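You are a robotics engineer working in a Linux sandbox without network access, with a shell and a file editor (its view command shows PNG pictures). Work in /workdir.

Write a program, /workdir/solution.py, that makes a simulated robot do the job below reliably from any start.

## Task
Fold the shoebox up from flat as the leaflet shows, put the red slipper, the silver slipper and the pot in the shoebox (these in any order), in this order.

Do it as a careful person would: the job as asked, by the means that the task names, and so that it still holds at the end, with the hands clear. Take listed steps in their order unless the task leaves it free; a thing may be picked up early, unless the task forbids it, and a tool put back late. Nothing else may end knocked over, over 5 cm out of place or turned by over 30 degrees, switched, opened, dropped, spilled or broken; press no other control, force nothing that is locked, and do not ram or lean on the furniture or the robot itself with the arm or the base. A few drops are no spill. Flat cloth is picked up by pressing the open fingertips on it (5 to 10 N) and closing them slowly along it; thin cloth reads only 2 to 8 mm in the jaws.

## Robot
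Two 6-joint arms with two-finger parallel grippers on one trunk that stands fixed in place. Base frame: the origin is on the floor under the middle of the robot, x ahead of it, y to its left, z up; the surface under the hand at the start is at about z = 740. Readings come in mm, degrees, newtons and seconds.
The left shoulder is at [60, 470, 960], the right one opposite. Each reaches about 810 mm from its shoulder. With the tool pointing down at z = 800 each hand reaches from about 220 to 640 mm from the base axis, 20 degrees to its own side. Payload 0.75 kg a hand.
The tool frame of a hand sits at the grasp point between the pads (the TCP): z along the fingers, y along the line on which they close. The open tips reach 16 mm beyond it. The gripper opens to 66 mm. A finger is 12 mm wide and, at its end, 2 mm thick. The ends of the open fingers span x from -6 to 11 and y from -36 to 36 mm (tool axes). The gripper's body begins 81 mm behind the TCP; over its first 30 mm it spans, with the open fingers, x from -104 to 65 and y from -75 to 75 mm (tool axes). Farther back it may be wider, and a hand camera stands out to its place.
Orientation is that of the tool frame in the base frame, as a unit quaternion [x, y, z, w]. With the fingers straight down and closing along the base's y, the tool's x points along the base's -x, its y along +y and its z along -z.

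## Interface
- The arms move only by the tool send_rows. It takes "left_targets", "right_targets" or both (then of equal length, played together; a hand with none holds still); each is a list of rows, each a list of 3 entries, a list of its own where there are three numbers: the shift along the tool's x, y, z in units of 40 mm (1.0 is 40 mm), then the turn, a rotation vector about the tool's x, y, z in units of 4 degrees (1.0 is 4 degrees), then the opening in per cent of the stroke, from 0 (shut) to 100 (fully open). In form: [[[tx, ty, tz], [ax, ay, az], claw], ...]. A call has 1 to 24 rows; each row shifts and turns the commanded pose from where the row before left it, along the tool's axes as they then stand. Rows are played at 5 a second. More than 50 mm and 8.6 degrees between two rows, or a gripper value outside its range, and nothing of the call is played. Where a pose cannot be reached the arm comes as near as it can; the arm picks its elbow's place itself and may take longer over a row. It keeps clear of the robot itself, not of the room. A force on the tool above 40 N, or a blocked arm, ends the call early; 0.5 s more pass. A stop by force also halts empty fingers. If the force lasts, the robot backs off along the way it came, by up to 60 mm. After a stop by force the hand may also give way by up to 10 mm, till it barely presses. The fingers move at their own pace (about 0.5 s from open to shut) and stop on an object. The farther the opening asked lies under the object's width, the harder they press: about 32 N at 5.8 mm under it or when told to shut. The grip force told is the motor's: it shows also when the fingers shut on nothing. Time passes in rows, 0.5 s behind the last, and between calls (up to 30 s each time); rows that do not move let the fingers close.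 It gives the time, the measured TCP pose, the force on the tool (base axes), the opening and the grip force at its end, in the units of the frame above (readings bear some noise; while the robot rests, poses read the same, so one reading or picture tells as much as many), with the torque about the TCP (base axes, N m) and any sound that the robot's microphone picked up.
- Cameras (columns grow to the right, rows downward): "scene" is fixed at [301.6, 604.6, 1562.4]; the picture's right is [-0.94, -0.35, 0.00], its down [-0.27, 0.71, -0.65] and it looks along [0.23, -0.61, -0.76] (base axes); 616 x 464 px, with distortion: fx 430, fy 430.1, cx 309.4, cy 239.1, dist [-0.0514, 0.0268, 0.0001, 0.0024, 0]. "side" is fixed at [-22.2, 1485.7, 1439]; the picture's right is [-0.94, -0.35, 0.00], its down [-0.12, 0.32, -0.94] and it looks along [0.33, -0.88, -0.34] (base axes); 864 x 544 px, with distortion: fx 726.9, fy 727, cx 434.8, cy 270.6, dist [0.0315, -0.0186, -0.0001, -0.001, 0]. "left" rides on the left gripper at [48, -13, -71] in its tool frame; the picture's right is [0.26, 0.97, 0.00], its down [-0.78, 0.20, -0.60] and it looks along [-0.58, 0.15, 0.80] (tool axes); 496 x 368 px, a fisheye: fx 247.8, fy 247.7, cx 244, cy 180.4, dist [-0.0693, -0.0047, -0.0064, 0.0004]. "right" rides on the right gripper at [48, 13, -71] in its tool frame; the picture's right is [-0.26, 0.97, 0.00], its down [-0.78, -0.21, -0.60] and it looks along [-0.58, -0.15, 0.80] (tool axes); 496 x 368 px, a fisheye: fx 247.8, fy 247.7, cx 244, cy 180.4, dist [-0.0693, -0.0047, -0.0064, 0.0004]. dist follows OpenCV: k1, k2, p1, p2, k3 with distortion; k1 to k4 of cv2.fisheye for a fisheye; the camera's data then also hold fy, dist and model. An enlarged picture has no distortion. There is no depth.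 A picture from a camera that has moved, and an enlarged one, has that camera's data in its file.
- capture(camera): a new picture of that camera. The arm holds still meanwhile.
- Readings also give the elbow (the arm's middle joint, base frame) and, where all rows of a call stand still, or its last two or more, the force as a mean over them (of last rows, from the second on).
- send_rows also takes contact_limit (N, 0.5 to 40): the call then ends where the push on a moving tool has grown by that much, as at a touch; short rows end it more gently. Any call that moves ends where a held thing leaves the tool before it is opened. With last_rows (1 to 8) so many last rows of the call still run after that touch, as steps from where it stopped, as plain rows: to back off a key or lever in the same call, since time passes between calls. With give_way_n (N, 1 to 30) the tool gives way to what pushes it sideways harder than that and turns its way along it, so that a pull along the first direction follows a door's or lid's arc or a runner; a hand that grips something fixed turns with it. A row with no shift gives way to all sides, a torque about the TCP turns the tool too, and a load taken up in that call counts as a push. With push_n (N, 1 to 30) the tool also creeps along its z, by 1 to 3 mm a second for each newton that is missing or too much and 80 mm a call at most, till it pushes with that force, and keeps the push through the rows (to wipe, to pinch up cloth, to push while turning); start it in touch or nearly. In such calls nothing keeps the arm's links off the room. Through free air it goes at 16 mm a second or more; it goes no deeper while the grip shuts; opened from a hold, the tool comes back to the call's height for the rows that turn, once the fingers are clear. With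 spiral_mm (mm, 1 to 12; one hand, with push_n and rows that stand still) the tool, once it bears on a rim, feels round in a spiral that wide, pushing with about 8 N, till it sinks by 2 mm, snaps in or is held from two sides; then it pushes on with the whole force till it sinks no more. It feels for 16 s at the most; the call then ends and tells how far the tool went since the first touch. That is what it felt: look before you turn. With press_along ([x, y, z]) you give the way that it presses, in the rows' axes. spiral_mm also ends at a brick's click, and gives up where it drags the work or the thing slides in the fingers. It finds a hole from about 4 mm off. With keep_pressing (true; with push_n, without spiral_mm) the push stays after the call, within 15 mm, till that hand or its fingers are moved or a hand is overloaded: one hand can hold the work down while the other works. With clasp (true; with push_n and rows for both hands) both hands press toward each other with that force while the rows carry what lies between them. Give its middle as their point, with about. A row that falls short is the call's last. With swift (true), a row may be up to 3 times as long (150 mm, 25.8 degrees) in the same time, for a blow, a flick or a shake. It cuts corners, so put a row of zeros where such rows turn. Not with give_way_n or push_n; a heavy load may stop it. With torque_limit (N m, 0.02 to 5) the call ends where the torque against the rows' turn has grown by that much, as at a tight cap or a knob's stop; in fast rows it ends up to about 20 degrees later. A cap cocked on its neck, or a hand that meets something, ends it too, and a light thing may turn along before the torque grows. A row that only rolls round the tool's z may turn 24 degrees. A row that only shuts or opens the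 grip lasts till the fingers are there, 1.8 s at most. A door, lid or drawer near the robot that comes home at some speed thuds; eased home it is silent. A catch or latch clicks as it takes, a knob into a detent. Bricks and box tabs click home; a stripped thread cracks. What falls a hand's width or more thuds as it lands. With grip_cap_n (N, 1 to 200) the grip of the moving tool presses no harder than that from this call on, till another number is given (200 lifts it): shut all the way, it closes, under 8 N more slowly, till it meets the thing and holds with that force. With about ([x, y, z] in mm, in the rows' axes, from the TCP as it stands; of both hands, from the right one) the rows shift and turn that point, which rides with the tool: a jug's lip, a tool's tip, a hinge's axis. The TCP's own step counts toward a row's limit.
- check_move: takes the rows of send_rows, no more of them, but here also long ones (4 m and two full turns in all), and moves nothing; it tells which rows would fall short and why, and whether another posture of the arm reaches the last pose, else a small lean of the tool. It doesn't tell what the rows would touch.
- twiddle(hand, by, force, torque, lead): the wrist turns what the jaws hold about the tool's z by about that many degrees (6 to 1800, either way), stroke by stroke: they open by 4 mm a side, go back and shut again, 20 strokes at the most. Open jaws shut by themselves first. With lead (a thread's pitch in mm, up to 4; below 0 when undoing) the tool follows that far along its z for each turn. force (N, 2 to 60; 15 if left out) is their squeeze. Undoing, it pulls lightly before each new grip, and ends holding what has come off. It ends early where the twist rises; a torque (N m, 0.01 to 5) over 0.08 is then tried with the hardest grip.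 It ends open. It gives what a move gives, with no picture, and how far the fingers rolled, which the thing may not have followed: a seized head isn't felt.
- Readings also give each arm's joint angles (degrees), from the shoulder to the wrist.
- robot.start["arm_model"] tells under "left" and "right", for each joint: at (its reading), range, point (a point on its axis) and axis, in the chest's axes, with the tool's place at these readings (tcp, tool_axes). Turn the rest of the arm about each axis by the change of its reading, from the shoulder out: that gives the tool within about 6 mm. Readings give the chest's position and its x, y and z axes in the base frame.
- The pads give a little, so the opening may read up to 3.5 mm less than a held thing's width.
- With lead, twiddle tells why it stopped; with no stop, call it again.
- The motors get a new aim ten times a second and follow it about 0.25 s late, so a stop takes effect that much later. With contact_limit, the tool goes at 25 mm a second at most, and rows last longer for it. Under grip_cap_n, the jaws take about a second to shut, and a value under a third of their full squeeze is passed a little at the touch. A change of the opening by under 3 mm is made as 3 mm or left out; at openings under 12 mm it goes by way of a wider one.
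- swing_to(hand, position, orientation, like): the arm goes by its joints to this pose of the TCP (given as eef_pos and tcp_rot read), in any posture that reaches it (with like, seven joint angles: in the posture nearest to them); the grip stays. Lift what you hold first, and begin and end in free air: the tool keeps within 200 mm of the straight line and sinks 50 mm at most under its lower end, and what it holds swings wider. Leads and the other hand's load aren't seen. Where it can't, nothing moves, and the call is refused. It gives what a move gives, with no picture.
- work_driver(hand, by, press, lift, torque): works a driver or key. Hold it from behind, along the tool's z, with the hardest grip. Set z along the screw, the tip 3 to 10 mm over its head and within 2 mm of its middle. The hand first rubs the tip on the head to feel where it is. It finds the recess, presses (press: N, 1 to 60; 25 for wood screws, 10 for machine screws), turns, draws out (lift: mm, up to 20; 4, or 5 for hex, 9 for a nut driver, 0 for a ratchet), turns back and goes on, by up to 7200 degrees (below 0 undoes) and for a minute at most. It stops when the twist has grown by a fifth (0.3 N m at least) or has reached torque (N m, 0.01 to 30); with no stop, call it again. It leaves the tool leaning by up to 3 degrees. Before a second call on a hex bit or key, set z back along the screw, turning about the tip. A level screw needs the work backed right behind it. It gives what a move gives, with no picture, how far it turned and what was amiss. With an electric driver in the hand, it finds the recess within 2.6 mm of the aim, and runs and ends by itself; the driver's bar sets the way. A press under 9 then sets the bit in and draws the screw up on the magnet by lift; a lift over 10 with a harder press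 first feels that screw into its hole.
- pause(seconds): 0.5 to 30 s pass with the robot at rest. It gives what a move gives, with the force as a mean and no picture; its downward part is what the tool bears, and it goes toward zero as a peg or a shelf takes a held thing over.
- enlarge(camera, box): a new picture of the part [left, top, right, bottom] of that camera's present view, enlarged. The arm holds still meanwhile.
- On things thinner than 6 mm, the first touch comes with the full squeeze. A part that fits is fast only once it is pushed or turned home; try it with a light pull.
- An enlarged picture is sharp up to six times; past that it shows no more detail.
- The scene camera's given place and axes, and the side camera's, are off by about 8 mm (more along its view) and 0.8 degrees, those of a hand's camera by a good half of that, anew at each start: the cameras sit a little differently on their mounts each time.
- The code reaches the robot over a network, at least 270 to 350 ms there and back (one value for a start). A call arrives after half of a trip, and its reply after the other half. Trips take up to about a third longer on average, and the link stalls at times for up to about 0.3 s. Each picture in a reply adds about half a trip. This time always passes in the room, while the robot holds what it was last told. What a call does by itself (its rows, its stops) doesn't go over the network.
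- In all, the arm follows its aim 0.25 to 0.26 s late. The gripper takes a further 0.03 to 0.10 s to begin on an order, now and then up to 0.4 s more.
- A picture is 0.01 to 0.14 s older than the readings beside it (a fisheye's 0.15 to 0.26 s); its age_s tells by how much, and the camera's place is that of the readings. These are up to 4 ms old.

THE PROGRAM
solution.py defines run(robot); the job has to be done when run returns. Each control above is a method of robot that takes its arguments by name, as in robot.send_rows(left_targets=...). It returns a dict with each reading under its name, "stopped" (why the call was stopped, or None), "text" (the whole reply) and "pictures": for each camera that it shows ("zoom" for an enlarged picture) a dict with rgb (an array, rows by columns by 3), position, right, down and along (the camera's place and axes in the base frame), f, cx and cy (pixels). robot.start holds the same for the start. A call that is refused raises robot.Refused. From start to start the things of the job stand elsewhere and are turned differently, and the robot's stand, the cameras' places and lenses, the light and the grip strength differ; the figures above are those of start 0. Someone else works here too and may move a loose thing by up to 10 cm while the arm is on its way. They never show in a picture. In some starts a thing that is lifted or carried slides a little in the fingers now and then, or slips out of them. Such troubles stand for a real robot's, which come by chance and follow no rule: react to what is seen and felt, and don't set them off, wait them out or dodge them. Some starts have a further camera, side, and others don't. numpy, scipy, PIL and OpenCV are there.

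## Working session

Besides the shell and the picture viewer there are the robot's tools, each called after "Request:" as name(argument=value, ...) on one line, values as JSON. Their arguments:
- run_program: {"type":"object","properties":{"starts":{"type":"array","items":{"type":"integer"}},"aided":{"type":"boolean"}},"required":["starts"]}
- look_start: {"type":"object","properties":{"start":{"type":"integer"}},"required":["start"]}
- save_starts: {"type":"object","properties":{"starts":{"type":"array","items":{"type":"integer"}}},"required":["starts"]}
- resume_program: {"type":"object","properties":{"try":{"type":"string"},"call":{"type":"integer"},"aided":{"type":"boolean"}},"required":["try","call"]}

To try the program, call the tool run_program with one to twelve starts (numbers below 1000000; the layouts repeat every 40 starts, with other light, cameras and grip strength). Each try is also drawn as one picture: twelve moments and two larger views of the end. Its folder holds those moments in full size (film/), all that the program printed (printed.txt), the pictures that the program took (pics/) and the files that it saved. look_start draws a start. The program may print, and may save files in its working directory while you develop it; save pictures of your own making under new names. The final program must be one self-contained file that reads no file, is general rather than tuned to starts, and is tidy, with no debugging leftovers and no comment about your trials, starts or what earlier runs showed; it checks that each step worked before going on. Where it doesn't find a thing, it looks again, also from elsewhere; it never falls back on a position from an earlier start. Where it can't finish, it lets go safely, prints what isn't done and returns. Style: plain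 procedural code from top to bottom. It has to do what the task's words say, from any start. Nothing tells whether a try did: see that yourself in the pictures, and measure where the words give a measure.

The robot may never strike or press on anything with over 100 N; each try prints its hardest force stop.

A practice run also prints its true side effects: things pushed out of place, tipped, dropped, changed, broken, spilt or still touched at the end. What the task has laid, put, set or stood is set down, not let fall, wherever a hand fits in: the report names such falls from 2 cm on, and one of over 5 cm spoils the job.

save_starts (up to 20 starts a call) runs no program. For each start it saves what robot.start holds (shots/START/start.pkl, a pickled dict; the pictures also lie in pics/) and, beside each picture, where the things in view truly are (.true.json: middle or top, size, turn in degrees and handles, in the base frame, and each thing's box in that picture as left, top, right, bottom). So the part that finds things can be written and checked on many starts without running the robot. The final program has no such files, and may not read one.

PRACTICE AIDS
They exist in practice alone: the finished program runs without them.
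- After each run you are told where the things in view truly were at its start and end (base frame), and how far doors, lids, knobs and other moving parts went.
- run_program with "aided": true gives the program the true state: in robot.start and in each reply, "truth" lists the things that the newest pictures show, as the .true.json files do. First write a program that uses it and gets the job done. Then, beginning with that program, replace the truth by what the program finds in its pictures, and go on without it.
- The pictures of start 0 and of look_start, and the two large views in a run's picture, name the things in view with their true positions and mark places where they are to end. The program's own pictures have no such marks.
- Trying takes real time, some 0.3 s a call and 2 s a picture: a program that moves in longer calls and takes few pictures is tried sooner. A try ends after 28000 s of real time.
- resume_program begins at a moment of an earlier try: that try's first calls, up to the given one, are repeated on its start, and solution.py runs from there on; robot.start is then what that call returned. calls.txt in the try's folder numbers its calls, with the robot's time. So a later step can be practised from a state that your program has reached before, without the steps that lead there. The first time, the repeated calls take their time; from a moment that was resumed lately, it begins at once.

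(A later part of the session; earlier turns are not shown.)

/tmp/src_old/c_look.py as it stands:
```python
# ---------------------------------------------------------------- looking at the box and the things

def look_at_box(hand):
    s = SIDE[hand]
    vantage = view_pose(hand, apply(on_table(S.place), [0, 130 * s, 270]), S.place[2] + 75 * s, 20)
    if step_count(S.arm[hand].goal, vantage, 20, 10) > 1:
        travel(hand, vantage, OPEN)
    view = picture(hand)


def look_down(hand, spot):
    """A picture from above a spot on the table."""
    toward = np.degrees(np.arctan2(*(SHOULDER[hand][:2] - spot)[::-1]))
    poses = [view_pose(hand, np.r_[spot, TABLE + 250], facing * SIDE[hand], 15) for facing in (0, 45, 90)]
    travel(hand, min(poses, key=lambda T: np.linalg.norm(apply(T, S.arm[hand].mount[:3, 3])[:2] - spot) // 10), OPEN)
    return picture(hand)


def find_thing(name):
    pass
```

```bash
cd /workdir; cat src/c_look.py src/d_fold.py
```

```text
# ---------------------------------------------------------------- looking for the things

SLIPPERS = ('red slipper', 'silver slipper')
THINGS = SLIPPERS + ('pot',)
# One side of a slipper's rim from toe to heel, and points on its toe cap: along it, across it and up.
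SLIPPER_RIM = [(-60, 3, 12), (-55, 11, 12), (-47, 17, 12), (-36, 21, 13), (-22, 23, 16), (-10, 21, 20), (0, 19, 21), (12, 17, 24),
               (25, 15, 27), (38, 12, 30), (50, 8, 33), (58, 3, 35)]
TOE_CAP = [(-52, 5, 16), (-44, 12, 18), (-26, 14, 22), (-25, 4, 25)]


def shape_of(name):
    """A thing's size, points on it as it shows from above, points just beside it, and the score of a full match."""
    if name == 'pot':
        ring = np.array([heading(a) for a in range(0, 360, 30)])
        return SimpleNamespace(length=37, width=37, on=np.r_[ring * 15, ring[::2] * 8] + W * 39, off=ring * 23 + W * 39, turns=[0], full=1.0)
    rim, cap = (np.r_[half, np.multiply(half, [1, -1, 1])] for half in (SLIPPER_RIM, TOE_CAP))
    outward = np.c_[rim[:, 0] - rim[:, 0].clip(-38, 46), rim[:, 1], 0 * rim[:, 2]]
    beside = rim + 9 * outward / np.linalg.norm(outward, axis=1, keepdims=True)
    return SimpleNamespace(length=127, width=52, on=np.r_[rim, cap], off=beside, turns=range(0, 360, 10), full=0.85)


SHAPES = {name: shape_of(name) for name in THINGS}


def ramp(values, low, high):
    return np.clip((values - low) / (high - low), 0, 1)


def grid(*axes):
    return np.stack(np.meshgrid(*axes, indexing='ij'), -1).reshape(-1, len(axes))


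def busy_map(view):
    """How sharply the brightness changes at each pixel."""
    grey = view.light.mean(-1)
    return np.hypot(cv2.Sobel(grey, cv2.CV_32F, 1, 0), cv2.Sobel(grey, cv2.CV_32F, 0, 1)) / 8


def off_walls(view):
    """The pixels that no standing part of the box covers."""
    mask = np.ones(view.lit.shape, np.uint8)
    for name, T in panel_frames(S.place, S.folds).items():
        if abs(T[2, 2]) < 0.9:
            outline = PANELS[name].outline
            for pixel in pixels(view, apply(T, grid(*map(np.arange, outline.min(0), outline.max(0) + 1, [3] * 3)))):
                cv2.circle(mask, pixel.astype(int).tolist(), 6, 0, -1)
    return mask


def thing_evidence(view, table):
    """For each thing, how much each pixel looks like it. Colours are taken against that of the wood."""
    place = pixels(view, table)
    place = place[(sample(S.arm[view.camera].clear_view & view.lit, place) > 0.99) & (sample(view.magenta, place) < 0.1)]
    if len(place) < 20:
        return {}
    red, green, blue = (view.light[..., k] - np.median(sample(view.light[..., k], place)) for k in range(3))
    busy = busy_map(view)
    busy = ramp(cv2.GaussianBlur(busy, (0, 0), 0.8) - np.median(sample(busy, place)), 0.01, 0.05)
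    near_red = cv2.dilate(ramp(red - green, 0.3, 0.7), disc(3))
    pale = ramp(blue - green, 0.08, 0.17) * ramp(np.maximum(red + blue - 2 * green - 0.15, view.magenta), 0.18, 0.08)
    return {'red slipper': np.maximum(busy * near_red, ramp(red - green, 0.9, 1.2)),
            'silver slipper': np.maximum(busy, pale) * (1 - 0.7 * near_red) * ramp(red - green, 0.7, 0.3),
            'pot': pale * ramp(green, -0.5, -0.2)}


def match_shape(view, evidence, shape, poses):
    """How well the shape fits at each of the poses (x, y, turn). What cannot be seen counts against it."""
    clear = S.arm[view.camera].clear_view & cv2.dilate(np.uint8(view.lit), disc(12))

    def mean_at(points, unseen):
        flat = (poses[:, :2] @ [1, 1j])[:, None] + np.exp(1j * np.radians(poses[:, 2:])) * (points[:, :2] @ [1, 1j])
        points = np.stack([flat.real, flat.imag, TABLE + points[:, 2] + 0 * flat.real], -1)
        values = sample(cv2.GaussianBlur(np.where(clear, evidence, unseen), (0, 0), 0.8), pixels(view, points), unseen)
        return np.where(on_map(S.off_leaflet, cast(view.pose[:3, 3], points)) > 0, values, unseen).mean(1)

    return mean_at(shape.on, 0.0) - 0.7 * mean_at(shape.off, 0.7)


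def spot_things(view):
    """The things that show in a hand's picture."""
    offsets = grid(*[np.arange(-330, 331, 6.0)] * 2)
    spots = view.pose[:2, 3] + offsets[np.hypot(*offsets.T) < 0.9 * (view.pose[2, 3] - TABLE)]
    spots = spots[(on_map(S.inside_table, spots) > 5) & (on_map(S.off_leaflet, spots) > 10)]
    table, free, found = np.c_[spots, np.full(len(spots), TABLE)], off_walls(view), {}
    for name, evidence in thing_evidence(view, table).items():
        shape, evidence = SHAPES[name], evidence * free
        nearby = cv2.blur(evidence * S.arm[view.camera].clear_view, (41, 41) if name in SLIPPERS else (15, 15))
        likely = spots[np.argsort(-sample(nearby, pixels(view, table + W * shape.on[:, 2].mean())))[:900]]
        poses = np.c_[np.repeat(likely, len(shape.turns), 0), np.tile(shape.turns, len(likely))]
        for size in (2, 0.7, 0):
            scores = match_shape(view, evidence, shape, poses)
            best = poses[scores.argmax()]
            poses = best + size * grid(*[np.arange(-3, 4)] * 3)
        found[name] = SimpleNamespace(centre=best[:2], turn=best[2], length=shape.length, width=shape.width, score=scores.max() / shape.full)
    return {name: thing for name, thing in found.items() if thing.score > 0.62 and not any(
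        other.score > thing.score and min(distance_to(other, thing.centre), distance_to(thing, other.centre)) < 5 for other in found.values())}


def distance_to(thing, points):
    """How far points lie from a thing's outline."""
    axis, half = heading(thing.turn)[:2], (thing.length - thing.width) / 2
    offset = points[..., :2] - thing.centre
    return np.linalg.norm(offset - np.clip(offset @ axis, -half, half)[..., None] * axis, axis=-1) - thing.width / 2


def look_down(spot):
    """A picture from above a spot on the table, taken by the hand on that side."""
    hand = 'left' if spot[1] > 0 else 'right'
    poses = [view_pose(hand, np.r_[spot, TABLE + 250], facing * SIDE[hand], 15) for facing in (0, 45, 90)]
    park(OTHER[hand])
    travel(hand, min(poses, key=lambda T: np.linalg.norm(apply(T, S.arm[hand].mount[:3, 3])[:2] - spot) // 10), OPEN)
    return picture(hand)


def find_thing(name, glimpses=()):
    """Look for a thing where it was last seen or glimpsed, and then all over the table, till it shows straight below."""
    glimpsed = sorted((things[name] for things in glimpses if name in things), key=lambda thing: -thing.score)
    spots = [S.things[name].centre] if name in S.things else [thing.centre for thing in glimpsed]
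    tour = grid(np.arange(250.0, 600, 110), np.arange(-600.0, 601, 150))
    tour = tour[(on_map(S.inside_table, tour) > 0) & (on_map(S.off_leaflet, tour) > 40)]
    spots += sorted(tour, key=lambda spot: np.linalg.norm(spot - (spots[0] if spots else S.place[:2])))
    visited = []
    while spots:
        spot = spots.pop(0)
        if all(np.linalg.norm(spot - other) > 30 for other in visited):
            visited.append(spot)
            thing = spot_things(look_down(spot)).get(name)
            if thing and np.linalg.norm(thing.centre - spot) < 40:
                S.things[name] = thing
                return thing
            if thing:
                spots.insert(0, thing.centre)
    raise Stuck(f'the {name} is not to be seen')


# ---------------------------------------------------------------- looking at the box

# Where a hand looks at its own end of the box from, given as for the calibration.
VANTAGES = ((0, 140, 280, 75, 20, 0), (-110, 150, 250, 75, 20, 15), (90, 190, 260, 75, 25, -15))


def picture_of_box(hand, vantage):
    u, v, height, facing, lean, side_lean = vantage
    s = SIDE[hand]
    pose = view_pose(hand, apply(on_table(S.place), [u, v * s, height]), S.place[2] + facing * s, lean, side_lean * s)
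    if step_count(S.arm[hand].goal, pose, 20, 10) > 1:
        travel(hand, pose, OPEN)
    view = picture(hand)
    view.lit = view.lit & (S.arm[hand].clear_view > 0)
    return view


def has_clicked():
    """Whether both tabs of the end wall in work have clicked home."""
    return S.heard.count('click') >= 2


def with_angles(part, angles):
    """The folds with a part at these angles: a wall's or an ear's one, or an end's outer wall and the bend at its top."""
    folds = {**S.folds, part: angles[0]}
    if part in WALL_NAME.values():
        folds.update({f'{hand} {part} ear': np.interp(angles[0], [60, 85], [0, EAR_SPLAY]) for hand in HANDS})
    if 'outer' in part:
        folds.update({part.replace('outer', name): angles[1] / 2 for name in ('top', 'inner')})
    return folds


def scan_part(views, part):
    """Set a part to the angles at which the box best covers the pink, and its raised edges lie on sharp lines."""
    cell, size, evidence = 1.5, 400, []
    table = np.c_[S.place[:2] + (grid(*[np.arange(size)] * 2) - size // 2) * cell, np.full(size * size, TABLE)]
    for view in views:
        pink = sample(np.clip((view.magenta - 0.05) / 0.1, -1, 1) * view.lit, pixels(view, table)) * (on_map(S.off_leaflet, table) > 0)
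        sharp = (ramp(cv2.GaussianBlur(busy_map(view), (0, 0), 1.2), 0.02, 0.09) - 0.3) * S.arm[view.camera].clear_view
        evidence.append((view, pink.reshape(size, size) * cell ** 2, sharp))
    edged = part.replace('outer', 'inner')

    def agreement(angles):
        folds = with_angles(part, angles)
        marks = apply(panel_frames(S.place, folds)[edged], MARKS[edged][:, 0])
        marks = marks[marks[:, 2] > TABLE + 25]
        return sum((pink * shadow(view.pose[:3, 3], S.place, folds, cell, size)).sum() + 20 * sample(sharp, pixels(view, marks)).sum()
                   for view, pink, sharp in evidence)

    if 'outer' in part:
        choices = grid(np.arange(0, 121, 7.5), np.arange(0, 181, 20))
    else:
        choices = grid(np.arange(-45 if 'ear' in part else 0, 131, 3))
    for step in (3, 1, 0):
        best = max(choices, key=agreement)
        choices = np.clip(best + step * grid(*([np.arange(-2, 3), np.arange(-4, 5, 2)][:len(best)])), -50 * ('ear' in part), 180)
    if 'outer' in part and 70 < best[0] < 106 and (best[1] > 130 or has_clicked()):
        best = 90, 180
    S.folds = with_angles(part, best)


def fit_box(view):
    """Fit the box's place and its standing walls and ears to its outline. Gives the share of the outline that fits."""
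    hand, eye = view.camera, view.pose[:3, 3]
    free = [name for name in ('front', 'back', f'{hand} front ear', f'{hand} back ear') if abs(S.folds[name]) > 20]
    spread = np.r_[8, 8, 3, np.full(len(free), 0.7 if S.folds[f'{hand} outer'] > 75 else 3)]
    chosen = outline_marks(eye, S.place, S.folds)

    def state(x):
        return S.place + x[:3], {**S.folds, **{name: S.folds[name] + change for name, change in zip(free, x[3:])}}

    def project(x):
        return pixels(view, np.concatenate([apply(T, chosen[name]) for name, T in faces(eye, *state(x)).items()]))

    x, _, visible, matched = fit_edges(view, project, spread, (10, 7, 5, 3, 3))
    S.place, S.folds = state(x)
    return matched.sum() / max(40, visible.sum())


def read_box(views, expected, part):
    """Find the angles of the part in doubt and the box's place by turns. Gives the share of the outline that fits."""
    upright = {wall: 90 for wall in WALL_NAME.values() if expected[wall] > 75}
    for _ in range(2):
        S.folds = {**expected, **upright}
        if part:
            scan_part(views, part)
        share = fit_box(views[0])
    return share


def look_at_box(hand):
    """Find where the box lies and how the part in doubt stands. If that is not as expected, look from two more sides."""
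    part = S.doubt if S.doubt and not S.doubt.startswith(OTHER[hand]) else None
    expected = dict(S.folds)
    for shift, turn in ((0, 0) if part else (50, 12), (130, 30), (130, 30), (400, 60), (50, 12)):
        views, before = [picture_of_box(hand, VANTAGES[0])], S.place
        if shift:
            wider = [picture('scene'), picture_of_box(hand, VANTAGES[1])] if shift > 200 else []
            S.place = search_box(views + wider, S.place, expected, shift, turn)[0]
        share = read_box(views, expected, part)
        surprise = max(abs(S.folds[name] - expected[name]) for name in expected) > 15
        if part and (share < 0.75 or surprise or 'outer' in part and not has_clicked()):
            share = read_box(views + [picture_of_box(hand, vantage) for vantage in VANTAGES[1:]], expected, part)
        if share > 0.65 and np.linalg.norm((S.place - before) * [1, 1, 3]) < 45:
            S.doubt, S.box_seen = None if part else S.doubt, True
            return
        if share < 0.4:
            S.place = before
    S.folds = expected
    raise Halted('the shoebox is not to be made out')
# ---------------------------------------------------------------- folding

WALL_GRIP, EAR_GRIP, EAR_GRIP_HEIGHT = 55.0, 50.0, 40.0
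PIN_FORCE, DRAG_FORCE = 20.0, 14.0
OVERBEND = 160.0
# The tips of the inner and the outer finger, as (v, z), that roll an end wall in.
ROLL = (((175, 135), (220, 95)), ((175, 72), (220, 32)), ((135, 74), (180, 30)), ((97, 74), (142, 30)), ((75, 74), (120, 36)),
        ((62, 66), (108.5, 38)), ((64, 50), (108.5, 32)), ((70, 34), (108, 24)), ((82, 20), (107.5, 18)),
        ((86, 14), (108.5, 17)))


def jaw_pose(hand, out, reach, height, jaws, tilt=0):
    """In the box frame: the jaws close along `out`, with the outer fingertip at this reach and height, lower by `tilt`."""
    along, across = -W * cos(tilt) - out * sin(tilt), out * cos(tilt) - W * sin(tilt)
    way_round = np.sign(np.cross(across, along) @ (-SIDE[hand] * V if out[0] else -U))
    tip = out * reach + W * height + V * SIDE[hand] * WALL_GRIP * abs(out[0])
    return tool_pose(tip, along, across * way_round, way_round * jaws / 2)


def pin_pose(hand, u, v, lean, roll=0):
    """In the box frame: shut fingers on the flat card, leaning to their own side, the camera toward the other."""
    s = SIDE[hand]
    return tool_pose([u, v * s, CARD + 6 * sin(lean)], -W * cos(lean) - V * s * sin(lean), V * sin(roll) - U * s * cos(roll))


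def panel_pose(hand, out, hinge, angle, jaws, length=WALL, under=1.0):
    """The outer fingertip behind a panel that stands at this angle, at least `under` below its edge."""
    if angle > 84:
        return jaw_pose(hand, out, hinge + (length - 13) * cos(angle) + sin(angle) - 1, (length - 13) * sin(angle) - cos(angle) + 1, jaws)
    tilt, under = np.interp(angle, [45, 84], [8, 0]), max(under, np.interp(angle, [45, 84], [0, 13]))
    inset = np.interp(angle, [0, 20, 70, 84], [1, 3, 3, 1.5]) + under * sin(tilt)
    return jaw_pose(hand, out, hinge + length * cos(angle) - inset, length * sin(angle) - under, jaws, tilt)


def ear_pose(hand, across, angle, turn=None):
    """The jaws astride an ear that stands at this angle."""
    s = SIDE[hand]
    swung, turned = (about_z(np.radians(a) * across * s) for a in (angle, angle if turn is None else turn))
    grip = [across * HALF_WIDTH, s * EAR_HINGE, EAR_GRIP_HEIGHT] + swung @ [across, s * EAR_GRIP, 0]
    return tool_pose(grip, -W, turned @ U * across * s)


def roll_pose(hand, inner, outer):
    """The pose and the opening that put the fingertips at these places."""
    along, up = np.subtract(outer, inner)
    jaws = np.hypot(along, up)
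    return jaw_pose(hand, V * SIDE[hand], *outer, jaws, np.degrees(np.arctan2(-up, along))), jaws


def seat_pose(hand):
    """Shut fingertips on the inner edge of an end wall's top."""
    s = SIDE[hand]
    return tool_pose([0, 101 * s, WALL + CARD], -W * cos(8) - V * s * sin(8), U * s)


def at_box(pose=None, jaws=None, force=None):
    """A waypoint given in the box frame."""
    box = on_table(S.place)
    return way(None if pose is None else box @ pose, jaws, None if force is None else box[:3, :3] @ force)


def fingertip(hand, out):
    """Where the outer fingertip is, as its distance along `out` and its height."""
    tips = apply(np.linalg.inv(on_table(S.place)) @ here(hand), [[0, side * opening(hand) / 2, TIP] for side in (1, -1)])
    tip = max(tips, key=lambda tip: tip @ out)
    return tip @ out, tip[2]


def astray(hand):
    return np.linalg.norm(here(hand)[:3, 3] - S.arm[hand].goal[:3, 3])


def press_on(poses, force):
    """Set shut fingers on the box and keep them pressing."""
    targets = {hand: on_table(S.place) @ pose for hand, pose in poses.items()}
    targets = {hand: T for hand, T in targets.items() if not S.arm[hand].force.any() or step_count(S.arm[hand].goal, T, 10, 5) > 1}
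    for hand, T in targets.items():
        travel(hand, T, 3)
    if targets:
        move_both({hand: [way(shifted(T, W * 15))] for hand, T in targets.items()}, mm=20)
        move_both({hand: [way(T), way(force=-W * force)] for hand, T in targets.items()}, mm=5)


def meet_edge(hand, out, edge, jaws, tilt):
    """Set the outer fingertip on the table beside a raw edge and slide it against that edge."""
    def at(beyond, height, force=None):
        return at_box(jaw_pose(hand, out, edge + beyond, height, jaws, tilt), jaws, force)

    move(hand, at(8, 6), mm=18, degrees=4)
    move(hand, at(7, 0), at(7, 0, -7 * W), at(6, 0, -5 * W), at(-2, 0, -5 * W - 10 * out), mm=2.5)
    if fingertip(hand, out)[0] > edge + 0.5:
        move(hand, at(-3, 0, -3 * W - 13 * out), wait=1)
    return at(-1, 0, -9 * W - 7 * out)


def loosen_edge(hand, out, edge):
    """Rock the hand over onto its inner fingertip, so that the outer one takes the flat edge up a little
    by friction. Let go, the edge stays a hair over the table, which gives the finger a hold under it."""
    jaws = OPEN - 4
    travel(hand, at_box(jaw_pose(hand, out, edge + 8, 0, jaws, 4))[0], jaws)
    pressed = meet_edge(hand, out, edge, jaws, 4)
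    rocked = [at_box(jaw_pose(hand, out, edge - 1, max(0, CARD - jaws * sin(tilt)), jaws, tilt)) for tilt in (1.5, -1.7)]
    move(hand, pressed, *rocked, degrees=0.7)
    move(hand, way(jaws=OPEN, force=NO_FORCE), way(), at_box(jaw_pose(hand, out, edge + 8, 6, OPEN)), mm=5)


def raise_panel(hand, out, hinge, first, last, length=WALL):
    """Get the outer fingertip behind a panel that stands at the first angle, and swing it up to the last."""
    scale = WALL / length
    flat = length * sin(first) < 20
    first = scale if flat else min(first, 84)
    edge, height = hinge + length * cos(first), length * sin(first)
    if flat:
        loosen_edge(hand, out, edge)
        move(hand, meet_edge(hand, out, edge, OPEN, 8), at_box(force=-7 * out))
    else:
        beside = at_box(jaw_pose(hand, out, edge + 10, max(0, height - 14), OPEN, 8 * cos(first)))
        travel(hand, beside[0], OPEN, max(110, height + 20))
        move(hand, beside)

    def at(angle):
        jaws = np.interp(angle - max(first, 55), [0, 35], [OPEN, 26])
        inward = np.interp(angle, [2, 8, 45, 84, 160], [7, 1 + 6 * scale, 1 + 6 * scale, 3, 1])
        push = W * min(0.2 * angle, 3 * scale) * cos(angle) - out * inward
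        return at_box(panel_pose(hand, out, hinge, angle, jaws, length, min(height, 14)), jaws, push)

    angles = [first + 1.2 * scale]
    while angles[-1] < last:
        angles.append(min(last, angles[-1] + np.clip(angles[-1] / 6, 1.2 * scale, 8 * scale)))
    move(hand, *map(at, angles), mm=12)


def fold_wall(hand, across):
    """Raise a long wall and crease it so far that it springs back to upright."""
    out, push = U * across, 4
    raise_panel(hand, out, HALF_WIDTH, S.folds[WALL_NAME[across]], OVERBEND)
    for _ in range(4):
        missing = np.degrees(np.arcsin(np.clip((fingertip(hand, out)[1] - 1.9) / 44, -1, 1))) - (180 - OVERBEND)
        push = min(28, push + np.clip(missing + 1, 0, 8))
        move(hand, way(force=-W * push))
        if missing < 1:
            break
    back = [at_box(panel_pose(hand, out, HALF_WIDTH, a, 26)) for a in np.linspace(OVERBEND - 10, 85, 8)]
    move(hand, way(force=NO_FORCE), *back, at_box(jaw_pose(hand, out, HALF_WIDTH + 13, 44, 26)), mm=12)


def fold_ear(hand, across):
    """Pinch an ear, turn it in and hold it there, so far and so long that it springs back to lie across the end."""
    angle = S.folds[f'{hand} {WALL_NAME[across]} ear']
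    astride = at_box(ear_pose(hand, across, angle, max(angle, -15)))
    angle = max(angle, -15)
    travel(hand, astride[0], 50)
    move(hand, astride, at_box(ear_pose(hand, across, angle)))
    move(hand, way(jaws=0), wait=2, grip_cap_n=200)
    turning = [at_box(ear_pose(hand, across, a)) for a in (*np.arange(angle, OVERBEND - 4, 8), OVERBEND)]
    move(hand, *turning, mm=12, degrees=8.1, wait=10)
    back = [at_box(ear_pose(hand, across, a)) for a in np.arange(OVERBEND - 7, 100, -7)]
    move(hand, *back, at_box(ear_pose(hand, across, 94), 24), way(), mm=12, degrees=8.1)


def raise_end(hand, first):
    """Swing the whole end up against the ears, and crease its flap over the top of the outer wall."""
    out = V * SIDE[hand]
    raise_panel(hand, out, HALF_LENGTH, first, 90, FLAP_EDGE - HALF_LENGTH)
    arc = [at_box(shifted(panel_pose(hand, out, HALF_LENGTH, a, 26, WALL + 4), W * WALL), 26, -3 * out * sin(a)) for a in range(100, 161, 10)]
    move(hand, *arc, way(force=NO_FORCE), *arc[-3:0:-2], at_box(jaw_pose(hand, out, 150, 125, 26), force=NO_FORCE), mm=12)


def roll_end(hand):
    """Push the outer wall upright, roll the inner wall over the ears, and stroke it down into its slots."""
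    out = V * SIDE[hand]
    poses = [at_box(*roll_pose(hand, *tips)) for tips in ROLL]
    move(hand, *poses[:2], mm=20, grip_cap_n=200)
    for first, last, wait in ((2, 6, 0), (6, 8, 15), (8, 10, 0)):
        move(hand, *poses[first:last], mm=6, degrees=3, wait=wait)
        if astray(hand) > 14:
            raise Halted('the end wall does not give')

    def at(height, jaws, force=None):
        return at_box(jaw_pose(hand, out, 107, height, jaws, -8), jaws, force)

    for pull in (7, 10):
        move(hand, way(jaws=15, force=NO_FORCE), at(19, 15), at(19, 8), way(), way(), mm=4)
        move(hand, at(18, 8, pull * out - 6 * W), at(5, 8, pull * (out - 1.8 * W)), mm=2, wait=1)
        if has_clicked():
            break
    move(hand, way(force=NO_FORCE), at_box(jaw_pose(hand, out, 113, 20, 24), 24), mm=12)


def fold_end(hand, _):
    outer, bend = S.folds[f'{hand} outer'], S.folds[f'{hand} top'] + S.folds[f'{hand} inner']
    S.heard = ''
    if outer < 30 or bend < 15:
        raise_end(hand, outer + bend / 2)
    else:
        pose, jaws = roll_pose(hand, *ROLL[0])
        travel(hand, at_box(pose)[0], jaws)
    roll_end(hand)
    if not has_clicked():
        press_on({hand: seat_pose(hand)}, 24)
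```

```bash
cd /workdir; cat src/e_plan.py src/f_pack.py src/g_run.py
```

```text
# ---------------------------------------------------------------- where to do each step

PLACES = np.array([(x, y, turn) for x in range(280, 521, 10) for y in range(-200, 201, 10) for turn in range(-30, 31, 10)], float)
PLACE_FRAMES = np.array([on_table(place) for place in PLACES])
FLOOR_CORNERS = PANELS['floor'].outline


def footprint(folds):
    """Points round the box, in its own frame."""
    corners = np.concatenate([apply(T, PANELS[name].outline) for name, T in panel_frames(np.zeros(3), folds).items()])
    hull = cv2.convexHull(corners[:, :2].astype(np.float32))[:, 0]
    rim = np.concatenate([np.linspace(a, b, 4, endpoint=False) for a, b in zip(hull, np.roll(hull, -1, 0))])
    return np.c_[rim, np.zeros(len(rim))]


def option(hand, pin, poses, support, reach):
    """A way to do a step with this hand: the other's pin and the poses that must be in reach, the points
    that must lie over the table, and where the fingers reach beyond the box."""
    pin = pin_pose(OTHER[hand], *pin)
    return SimpleNamespace(hand=hand, pin=pin, poses=[(hand, pose) for pose in poses] + [(OTHER[hand], pin)],
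                           support=np.array(support), reach=np.array(reach))


def wall_step(across):
    name, out, options = WALL_NAME[across], U * across, []
    for hand, s in SIDE.items():
        poses = [jaw_pose(hand, out, WALL_EDGE + 8, 0, OPEN, 8)] + [panel_pose(hand, out, HALF_WIDTH, a, 26) for a in (90, OVERBEND)]
        tip = out * (WALL_EDGE + 14) + V * s * WALL_GRIP
        options.append(option(hand, (-45 * across, 22, 20), poses, [tip, [-60, 50, 0], [-60, -50, 0]], [tip + out * 5]))
    return SimpleNamespace(name=f'the {name} wall', act=fold_wall, across=across, part=name, options=options, bounds={name: (84, 110)},
                           result={name: 90, f'left {name} ear': EAR_SPLAY, f'right {name} ear': EAR_SPLAY})


def ear_step(hand, across):
    name = f'{hand} {WALL_NAME[across]} ear'
    poses = [ear_pose(hand, across, angle, max(angle, -15)) for angle in (EAR_SPLAY, *np.linspace(-15, OVERBEND, 10))]
    options = [option(hand, (0, 50, 17), poses, FLOOR_CORNERS * 0.8, [poses[0][:3, 3] + U * across * 30])]
    return SimpleNamespace(name=f'the {name}', act=fold_ear, across=across, part=name, options=options, bounds={name: (84, 115)}, result={name: 90})


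def end_step(hand):
    out = V * SIDE[hand]
    poses = [jaw_pose(hand, out, *spot) for spot in ((FLAP_EDGE + 8, 0, OPEN, 8), (106, 105, 26), (60, 73, 26), (107, 5, 8, -8))]
    poses += [seat_pose(hand), *(roll_pose(hand, *tips)[0] for tips in ROLL)]
    tip = out * (FLAP_EDGE + 30)
    options = [option(hand, (0, 50, 17), poses, [*FLOOR_CORNERS * 0.8, out * (FLAP_EDGE + 8) - U * 10], [tip + U * 25, tip - U * 25])]
    layers = [f'{hand} {name}' for name in ('outer', 'top', 'inner')]
    result = dict.fromkeys(layers + [f'{hand} front ear', f'{hand} back ear'], 90)
    return SimpleNamespace(name=f'the {hand} end wall', act=fold_end, across=0, part=f'{hand} outer', options=options, result=result,
                           bounds=dict.fromkeys(layers, (75, 106)))


def packing_step():
    poses = [(hand, tool_pose([0, v * s, 8], -W, V)) for hand, s in SIDE.items() for v in (70, 16)]
    options = [SimpleNamespace(hand='left', poses=poses, support=FLOOR_CORNERS, reach=np.zeros((0, 3)))]
    return SimpleNamespace(name='packing', options=options, result={})


def all_steps():
    """The steps in the leaflet's order, each with the points round the box before it."""
    steps = [wall_step(1), wall_step(-1), *(ear_step(hand, across) for hand in HANDS for across in (-1, 1)),
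             end_step('right'), end_step('left'), packing_step()]
    folds = dict(S.folds)
    for step in steps:
        step.rim = footprint(folds)
        folds.update(step.result)
    return steps


def least_on(layer, frames, points):
    return on_map(layer, np.swapaxes(frames[:, :3, :3] @ points.T + frames[:, :3, 3:], 1, 2)).min(1)


def margins(step, frames):
    """For each option of the step and each place of the box, by how much (about mm) it can be done there."""
    return np.array([np.min([*(slack(hand, frames @ pose) for hand, pose in way_to.poses),
                             least_on(S.inside_table, frames, way_to.support),
                             least_on(S.off_leaflet, frames, np.r_[step.rim, way_to.reach]) - 6], 0) for way_to in step.options])


def survey(steps):
    for step in steps:
        step.margin = margins(step, PLACE_FRAMES).max(0)


def best_option(step):
    return step.options[margins(step, on_table(S.place)[None]).argmax()]


def suits(step, place):
    return margins(step, on_table(place)[None]).max() >= min(3, step.margin.max() - 10)


def best_place(steps, place):
    """The place that suits the first step, and as many of the next ones as may be."""
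    margin = np.minimum.accumulate([step.margin for step in steps])
    count = max(1, (margin.max(1) >= 12).sum())
    way_there = np.linalg.norm((PLACES - place) * [1, 1, 3], axis=1)
    return PLACES[np.argmax(np.minimum(margin[count - 1], 30) - 0.03 * way_there)]


def route(start, end, rim):
    """Places from start to end, curving toward the robot as far as needed to keep off the leaflet."""
    shares = np.linspace(0, 1, 13)[:, None]
    routes = [start + (end - start) * shares - U * bow * np.sin(np.pi * shares) ** 0.7 for bow in (0, 15, 30, 50)]
    room = [least_on(S.off_leaflet, np.array([on_table(place) for place in places[2:-1]]), rim).min() for places in routes]
    return routes[np.argmax(np.minimum(room, 10))]


def drag_box(end):
    """Slide the box over the table under the fingertips of both hands."""
    places, poses = route(S.place, end, footprint(S.folds)), {}
    frames = np.array([on_table(place) for place in places])
    for hand in HANDS:
        flat = max(abs(S.folds[f'{hand} {name}']) for name in ('outer', 'top', 'inner')) < 6
        spots = [(u, 50, 17, roll) for u in (0, -35, 35) for roll in (0, 90)]
        spots += [(u, v, lean, roll) for u in (0, -40, 40) for v in (145, 195) for lean in (10, 20) for roll in (0, 45, 90)] * flat

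        def merit(spot):
            pose = pin_pose(hand, *spot)
            room = min(slack(hand, frames @ pose).min(), least_on(S.inside_table, frames, pose[None, :3, 3]).min() - 15)
            return min(room, 20) - 0.02 * (abs(spot[1] - 145) + abs(spot[0]) + spot[2] + spot[3] / 10)

        poses[hand] = pin_pose(hand, *max(spots, key=merit))
    for hand in HANDS:
        if S.arm[hand].goal[1, 3] * SIDE[hand] < 300:
            park(hand)
    press_on(poses, DRAG_FORCE)
    paths = {}
    for hand, pose in poses.items():
        steps = np.diff((frames @ pose)[:, :3, 3], axis=0)
        pulls = 0.3 * steps / (np.linalg.norm(steps, axis=1, keepdims=True) + 0.1)
        paths[hand] = [way(T @ pose, force=(pull - W) * DRAG_FORCE) for T, pull in zip(frames[1:], pulls)]
    move_both(paths, mm=12, degrees=3)
    move_both({hand: [way(force=NO_FORCE), way(lifted(S.arm[hand].goal, 15)), way(lifted(S.arm[hand].goal, 110))] for hand in HANDS}, mm=18)
    S.place = end.copy()


# ---------------------------------------------------------------- moving the things

GRIP_FORCE, GRIP_HEIGHT, HOVER = 14, 7.0, 75.0
LEANS = [(along, across) for along in (0, -12, 12, -24, 24) for across in (0, -8, 8, -16, 16)]


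def carry_path(start, end, lean):
    """Tool poses at the table's level between two grips (x, y, turn), the fingers leaning along and across the thing."""
    along, across = np.tan(np.radians(lean))
    return np.array([tool_pose([x, y, TABLE + GRIP_HEIGHT + 15 * abs(across)], heading(turn) * along + heading(turn + 90) * across - W,
                               heading(turn + 90)) for x, y, turn in np.linspace(start, end, 12)])


def in_box_frame(points):
    return (points - S.place[:2]) @ about_z(np.radians(S.place[2]))[:2, :2]


def inside_walls(points):
    """How far points lie inside the walls of the folded box."""
    return ([HALF_WIDTH, EAR_HINGE] - abs(in_box_frame(points))).min(-1)


def grips_on(name):
    """The grips (x, y, turn) that a thing allows, each with the room that its open fingertips have."""
    thing, grips = S.things[name], []
    for turn in np.arange(0, 360, 20) if name == 'pot' else thing.turn + np.array([0, 180]):
        across, choices = heading(turn + 90)[:2], []
        for aside in (0, -7, 7):
            tips = thing.centre + np.outer(aside + np.array([-35, 35]), across)
            room = [distance_to(other, tips).min() - 7 for other in S.things.values() if other is not thing]
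            if S.folds['front'] > 70:
                room.append((inside_walls(tips) * np.sign(inside_walls(thing.centre))).min() - 3)
            choices.append((np.r_[thing.centre + aside * across, turn], min(15, *room) - 0.6 * abs(aside)))
        grips.append(max(choices, key=lambda choice: choice[1]))
    return grips


def plan_carry(name, spot, end_turn):
    """The hand, the first and the last grip and the lean with which a thing is best brought to the spot."""
    best = (-np.inf,)
    for grip, room in grips_on(name):
        for change in [0] if end_turn is None else (end_turn - grip[2] + 90) % 180 - 90 + np.array([0, -180, 180]):
            for lean in LEANS:
                plan, worth = (grip, np.r_[spot, grip[2] + change], lean), room - np.abs(lean) @ [0.25, 0.8] - 0.01 * abs(change)
                if worth + 15 > best[0]:
                    path = carry_path(*plan)
                    poses = np.array([path[0], path[-1], *(shifted(T, W * HOVER) for T in path)])
                    for hand in HANDS:
                        reach = slack(hand, poses).min()
                        best = max(best, (worth + min(reach, 15) + 3 * min(reach, 0), hand, *plan), key=lambda plan: plan[0])
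    return best[1:]


def hover_over(name, spot, end_turn):
    """Bring a hand over a thing and see that it is still there. Gives the hand and its path to the spot."""
    hand, start, end, lean = plan_carry(name, spot, end_turn)
    park(OTHER[hand])
    travel(hand, carry_path(start, end, lean)[0], OPEN, HOVER)
    thing = spot_things(picture(hand)).get(name)
    if thing:
        change = np.r_[thing.centre - S.things[name].centre, 0 if name == 'pot' else (thing.turn - start[2] + 90) % 180 - 90]
        if abs(change).max() < 20:
            return hand, carry_path(start + change, end, lean)
    raise Halted(f'the {name} is no longer where it was')


def carry(name, spot, end_turn, floor, height):
    """Pick a thing up, carry it at this height and set it down at the spot."""
    hand, path = hover_over(name, spot, end_turn)
    end = shifted(path[-1], W * floor)

    def holding(*waypoints, **options):
        move(hand, *waypoints, persist=0, **options)
        if opening(hand) < 18:
            raise Halted(f'the {name} is not in the jaws')

    try:
        move(hand, way(shifted(path[0], W * 55)), way(path[0]), mm=10)
        if astray(hand) > 8:
            raise Halted(f'the fingers do not get round the {name}')
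        holding(way(jaws=0), wait=2, grip_cap_n=GRIP_FORCE)
        holding(way(shifted(path[0], W * height)), mm=12)
        holding(*(way(shifted(T, W * height)) for T in path[1:]), mm=25, degrees=8)
        holding(way(shifted(end, W * 10)), mm=12)
        holding(way(end, force=-2 * W), mm=4, wait=1)
        S.things[name].centre = np.array(spot)
    except Halted:
        with suppress(Halted):
            if S.arm[hand].jaws == 0:
                holding(way(), wait=3)
                move(hand, way(shifted(S.arm[hand].goal, W * (end[2, 3] - S.arm[hand].goal[2, 3]))), mm=6, contact_limit=10)
        raise
    finally:
        let_go(hand, min(OPEN, opening(hand) + 10))


def work_area(steps):
    """A map of how far each point lies from where the box and the fingers will go."""
    place, points = S.place, []
    for k, step in enumerate(steps):
        stations = [place]
        if not suits(step, place):
            stations = route(place, best_place(steps[k:], place), step.rim)
        place = stations[-1]
        points += [apply(on_table(station), step.rim) for station in stations]
        points += [apply(on_table(place), way_to.reach) for way_to in step.options]
    cells = (np.concatenate(points)[:, :2] - [MAP_X, MAP_Y]) / CELL
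    area = cv2.fillConvexPoly(np.zeros(MAP_SHAPE, np.uint8), cv2.convexHull(np.int32(cells[:, ::-1].round())), 1)
    return distance_transform_edt(1 - area) * CELL


def set_aside(name, away):
    """Move a thing off the work area, if it lies there."""
    thing, points = find_thing(name), map_points()
    if away[distance_to(thing, points) < 0].min() > 25:
        return
    clear = [distance_to(other, points) - 35 for other in S.things.values() if other is not thing]
    room = np.min([away - 45, S.inside_table - 30, S.off_leaflet - 40, points[..., 0] - 230, *clear], 0) - thing.length / 2
    reach = 530 - np.linalg.norm((points - SHOULDER['left' if thing.centre[1] > 0 else 'right'])[..., :2], axis=-1)
    cost = np.linalg.norm(points[..., :2] - thing.centre, axis=-1) - 20 * np.minimum(0, np.minimum(room, reach))
    carry(name, points.reshape(-1, 3)[cost.argmin(), :2], None, 0, 48)


def clear_table(steps):
    survey(steps)
    away = work_area(steps)
    for name in THINGS:
        attempt(set_aside, name, away)


def packing_order():
    """Each thing's v in the box and its turn there: the slippers side by side, the pot in the end nearest to it."""
    along = {name: in_box_frame(thing.centre)[1] for name, thing in S.things.items()}
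    side = np.sign(along['pot'])
    far, near = sorted(SLIPPERS, key=lambda name: along[name] * side)
    return (far, -52 * side, 0), (near, 13 * side, 0), ('pot', 67 * side, 90)


def put_in(name, v, turn):
    """Set a thing down in the box. One that has slipped into it is laid right, if the fingers have room."""
    if inside_walls(find_thing(name).centre) < 15 or max(room for _, room in grips_on(name)) > -2:
        carry(name, apply(on_table(S.place), [0, v, 0])[:2], S.place[2] + turn, CARD, 70)
        if inside_walls(find_thing(name).centre) < 15:
            raise Halted(f'the {name} has not landed in the shoebox')
# ---------------------------------------------------------------- the job

def attempt(action, *arguments, tries=5):
    """Do an action. Where it halts, let go, take the hands away and begin it anew."""
    for _ in range(tries):
        try:
            return action(*arguments)
        except Halted as halt:
            reason = str(halt)
            S.caution += 8 * ('out of reach' in reason)
            for hand in sorted(HANDS, key=lambda hand: S.arm[hand].force[2] < -10):
                let_go(hand, 30 * (S.arm[hand].force[2] > -10))
            for hand in HANDS:
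                park(hand)
            S.box_seen = False
    raise Stuck(reason)


def place_box(steps):
    """See to it that the box lies where the first of the steps can be done."""
    for _ in range(4):
        if not S.box_seen:
            hand = best_option(steps[0]).hand
            park(OTHER[hand])
            look_at_box(hand)
        if suits(steps[0], S.place):
            return
        drag_box(best_place(steps, S.place))
        S.box_seen = False
    raise Halted(f'the shoebox does not come within reach for {steps[0].name}')


def is_done(step):
    return all(low <= S.folds[name] <= high for name, (low, high) in step.bounds.items())


def do_step(steps):
    """Do the first of the steps while the other hand holds the box down, and look whether it has worked."""
    step = steps[0]
    if not S.box_seen:
        look_at_box(best_option(step).hand)
        clear_table(steps)
    place_box(steps)
    way_to = best_option(step)
    hand, holder = way_to.hand, OTHER[way_to.hand]
    if S.arm[hand].force.any():
        park(hand)
    press_on({holder: way_to.pin}, PIN_FORCE)
    look_at_box(hand)
    if step_count(S.arm[holder].goal, on_table(S.place) @ way_to.pin, 20, 10) > 1:
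        raise Halted('the shoebox has moved')
    for _ in range(2):
        if not is_done(step):
            S.doubt = step.part
            step.act(hand, step.across)
            S.folds.update(step.result)
            look_at_box(hand)
    if not is_done(step):
        raise Halted(f'{step.name} does not stay folded')


def pack(step, *slot):
    S.box_seen = False
    survey([step])
    place_box([step])
    put_in(*slot)


def run(robot):
    begin(robot)
    to_do, troubles = ['folding the shoebox', *(f'putting the {name} in it' for name in THINGS)], []
    try:
        views = attempt(calibrate)
        map_table(views)
        mask_fingers(views)
        glimpses = [spot_things(view) for view in views]
        for name in THINGS:
            attempt(find_thing, name, glimpses)
        steps = all_steps()
        clear_table(steps)
        for k in range(len(steps) - 1):
            attempt(do_step, steps[k:])
        to_do.remove('folding the shoebox')
        for name, v, turn in packing_order():
            try:
                attempt(pack, steps[-1], name, v, turn, tries=8)
                to_do.remove(f'putting the {name} in it')
            except Stuck as trouble:
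                troubles.append(str(trouble))
    except Stuck as trouble:
        troubles.append(str(trouble))
    for hand in HANDS:
        park(hand)
    if to_do:
        print(f'Not done: {", ".join(to_do)} ({"; ".join(troubles)}).')
```

```bash
cd /workdir; cat tools/lg.sh; cat tools/sm.sh; grep -n "" runs/048_start65/log.txt | sed -n 1,110p | cut -c1-220
```

```text
#!/bin/bash
# lg.sh run from-pattern [lines]
sed -n "/$2/,\$p" /workdir/runs/$1/log.txt | grep -v -E 'swin +$|capt +$' | sed -E 's/ +/ /g; s/\[ /[/g; s/-0( |\])/0\1/g' | grep -v -E "${4:-zzzz}" | cut -c1-140 | head -${3:-80}
#!/bin/bash
# summary of stages
for d in /workdir/runs/$1_start*; do echo "== $(basename $d) $(grep '^#' $d/log.txt | tail -1 | cut -d' ' -f1,2)"; grep -E 'HALTED|STOP|click|PRINT|thud|REFUSED|out of reach' $d/log.txt | grep -v 'held thing' | sed -E 's/ +/ /g; s/; the commanded.*//; s/stopped in //' | cut -c1-${2:-170}; grep '^<' $d/log.txt | tail -1 | sed -E 's/.*est//; s/ +/ /g' | cut -c1-170; done
1:#1 3s begin:740 swin [460_-72_24.8]  
2:#2 4s begin:740 swin [460_-72_24.7]  
3:> calibrate  @2 [460 -72 24.7] 
4:#3 4s find_blank:609 capt   
5:#4 7s find_blank:612 swin [460_-72_24.8]  
6:#5 7s find_blank:613 capt   
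7:#6 9s find_blank:614 swin [460_-72_24.7]  
8:#7 11s find_blank:612 swin [460_-72_24.8]  
9:#8 11s find_blank:613 capt   
10:#9 14s find_blank:614 swin [460_-72_24.7]  
11:#10 17s calibrate:665 swin [460_-72_24.8]  
12:#11 17s calibrate:666 capt   
13:#12 19s calibrate:665 swin   
14:#13 19s calibrate:666 capt   
15:#14 22s calibrate:665 swin   
16:#15 22s calibrate:666 capt   
17:#16 25s calibrate:665 swin   
18:#17 25s calibrate:666 capt   
19:#18 28s calibrate:665 swin   
20:#19 28s calibrate:666 capt   
21:#20 31s calibrate:665 swin   
22:#21 31s calibrate:666 capt   
23:#22 34s calibrate:665 swin   
24:#23 34s calibrate:666 capt   
25:#24 37s calibrate:665 swin   
26:#25 37s calibrate:666 capt   
27:#26 40s calibrate:672 swin [460_-72_24.7]  
28:#27 42s calibrate:665 swin [460_-72_24.8]  
29:#28 42s calibrate:666 capt   
30:#29 46s calibrate:665 swin   
31:#30 46s calibrate:666 capt   
32:#31 49s calibrate:665 swin   
33:#32 49s calibrate:666 capt   
34:#33 52s calibrate:665 swin   
35:#34 52s calibrate:666 capt   
36:#35 56s calibrate:665 swin   
37:#36 56s calibrate:666 capt   
38:#37 58s calibrate:665 swin   
39:#38 58s calibrate:666 capt   
40:#39 62s calibrate:665 swin   
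41:#40 62s calibrate:666 capt   
42:#41 64s calibrate:665 swin   
43:#42 64s calibrate:666 capt   
44:#43 68s calibrate:672 swin [460_-72_24.7]  
45:< calibrate @43 ->  est [458.7 -73.6  24.7] [460 -72 24.7] 
46:#44 99s look_down:854 swin   
47:#45 101s look_down:855 swin [460_-72_24.8]  
48:#46 101s look_down:856 capt   
49:  found red slipper [413.3 276.8] 43 s=1.12 inbox [105.5 337.2] err [ 0.6 -1.6] 1
50:#47 105s look_down:854 swin [460_-72_24.7]  
51:#48 107s look_down:855 swin [460_-72_24.8]  
52:#49 107s look_down:856 capt   
53:#50 112s look_down:855 swin   
54:#51 112s look_down:856 capt   
55:#52 116s look_down:855 swin   
56:#53 116s look_down:856 capt   
57:#54 120s look_down:855 swin   
58:#55 120s look_down:856 capt   
59:#56 124s look_down:855 swin   
60:#57 124s look_down:856 capt   
61:  found silver slipper [ 359.6 -355.7] 115 s=0.96 inbox [-208.1 -214.8] err [-0.1  1.8] 3
62:#58 129s look_down:855 swin   
63:#59 129s look_down:856 capt   
64:  found pot [ 553.5 -337.9] -3 s=1.00 inbox [ -24.5 -279.8] err [-1.2  1.6] 16
65:> set_aside red slipper @59 [460 -72 24.8] 
66:#60 136s look_down:854 swin [460_-72_24.7]  
67:#61 138s look_down:855 swin [460_-72_24.8]  
68:#62 138s look_down:856 capt   
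69:  found red slipper [413.7 276.9] 43 s=1.12 inbox [105.9 337.1] err [ 1.1 -1.5] 1
70:  plan left [413.7 276.9  42.7] [436.  324.   42.7] (0, 0)
71:#63 142s hover_over:1387 swin   
72:#64 142s hover_over:1388 capt   
73:#65 147s carry:1407  L[0 2 2] F[ 2 -1  3] o66.0/0   
74:#66 149s carry:1410  L[-0  2 -0] F[-5  1  4] o46.5/11   
75:#67 151s carry:1411  L[1 1 0] F[ 0  1 -6] o46.5/12   
76:#68 154s carry:1412  L[-0  2 -2] F[-7  2  2] o46.5/12   
77:#69 156s carry:1413  L[ 1  2 -1] F[ 1 -1  3] o46.5/12   
78:#70 157s carry:1414  L[1 2 0] F[-0  0 10] o46.5/12   
79:#71 159s let_go:340  L[ 1  2 -3] F[ 2 -2  2] o56.7/0   
80:#72 161s let_go:341  L[ 0  1 -0] F[-1  0 -6] o56.7/0   
81:< set_aside @72 -> None est [458.7 -73.6  24.7] [460 -72 24.8] 
82:> set_aside silver slipper @72 [460 -72 24.8] 
83:#73 163s look_down:854 swin [460_-72_24.7]  
84:#74 164s look_down:855 swin [460_-72_24.8]  
85:#75 164s look_down:856 capt   
86:  found silver slipper [ 359.6 -355.1] 113 s=0.98 inbox [-207.8 -214.2] err [-0.   2.4] 1
87:  plan right [ 359.6 -355.1  113.3] [ 352.  -396.   113.3] (0, 0)
88:#76 169s hover_over:1387 swin   
89:#77 169s hover_over:1388 capt   
90:#78 174s carry:1407  R[-1 -1  1] F[2 1 3] o66.0/0   
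91:#79 176s carry:1410  R[-1 -0 -0] F[0 1 5] o47.7/12   
92:#80 178s carry:1411  R[1 1 1] F[-1 -0 -7] o47.7/12   
93:#81 181s carry:1412  R[-0 -1  0] F[ 7  2 -3] o47.7/12 [460_-72_24.7]  
94:#82 183s carry:1413  R[-2 -1 -0] F[ 2 -0  2] o47.7/12   
95:#83 184s carry:1414  R[-6 -1 -1] F[-6 -0 12] o47.7/12   
96:#84 186s let_go:340  R[-5 -1 -2] F[-4 -0  3] o57.6/0   
97:#85 188s let_go:341  R[-1  0  1] F[-0 -0 -5] o57.6/0   
98:< set_aside @85 -> None est [458.7 -73.6  24.7] [460 -72 24.7] 
99:> set_aside pot @85 [460 -72 24.7] 
100:#86 190s look_down:855  R[-1 -0  2] F[ 1 -1 -0] o65.7/0   
101:#87 193s look_down:855 swin [460_-72_24.8]  
102:#88 193s look_down:856 capt   
103:  found pot [ 553.4 -338.3] -7 s=1.00 inbox [ -24.8 -280.1] err [-1.3  1.2] 12
104:< set_aside @88 -> None est [458.7 -73.6  24.7] [460 -72 24.8] 
105:> do_step the back wall @88 [460 -72 24.8] 
106:> drag_box [390. -40. -20.] @88 [460 -72 24.8] 
107:#89 196s press_on:1067  L[-2  1  1] F[ 1 -0 -1] o3.6/0   
108:#90 198s press_on:1067 swin   
109:#91 200s press_on:1067  R[ 1 -1 -0] F[-8 -0  1] o3.0/0   
110:#92 201s press_on:1067 swin [460_-72_24.7]  
```

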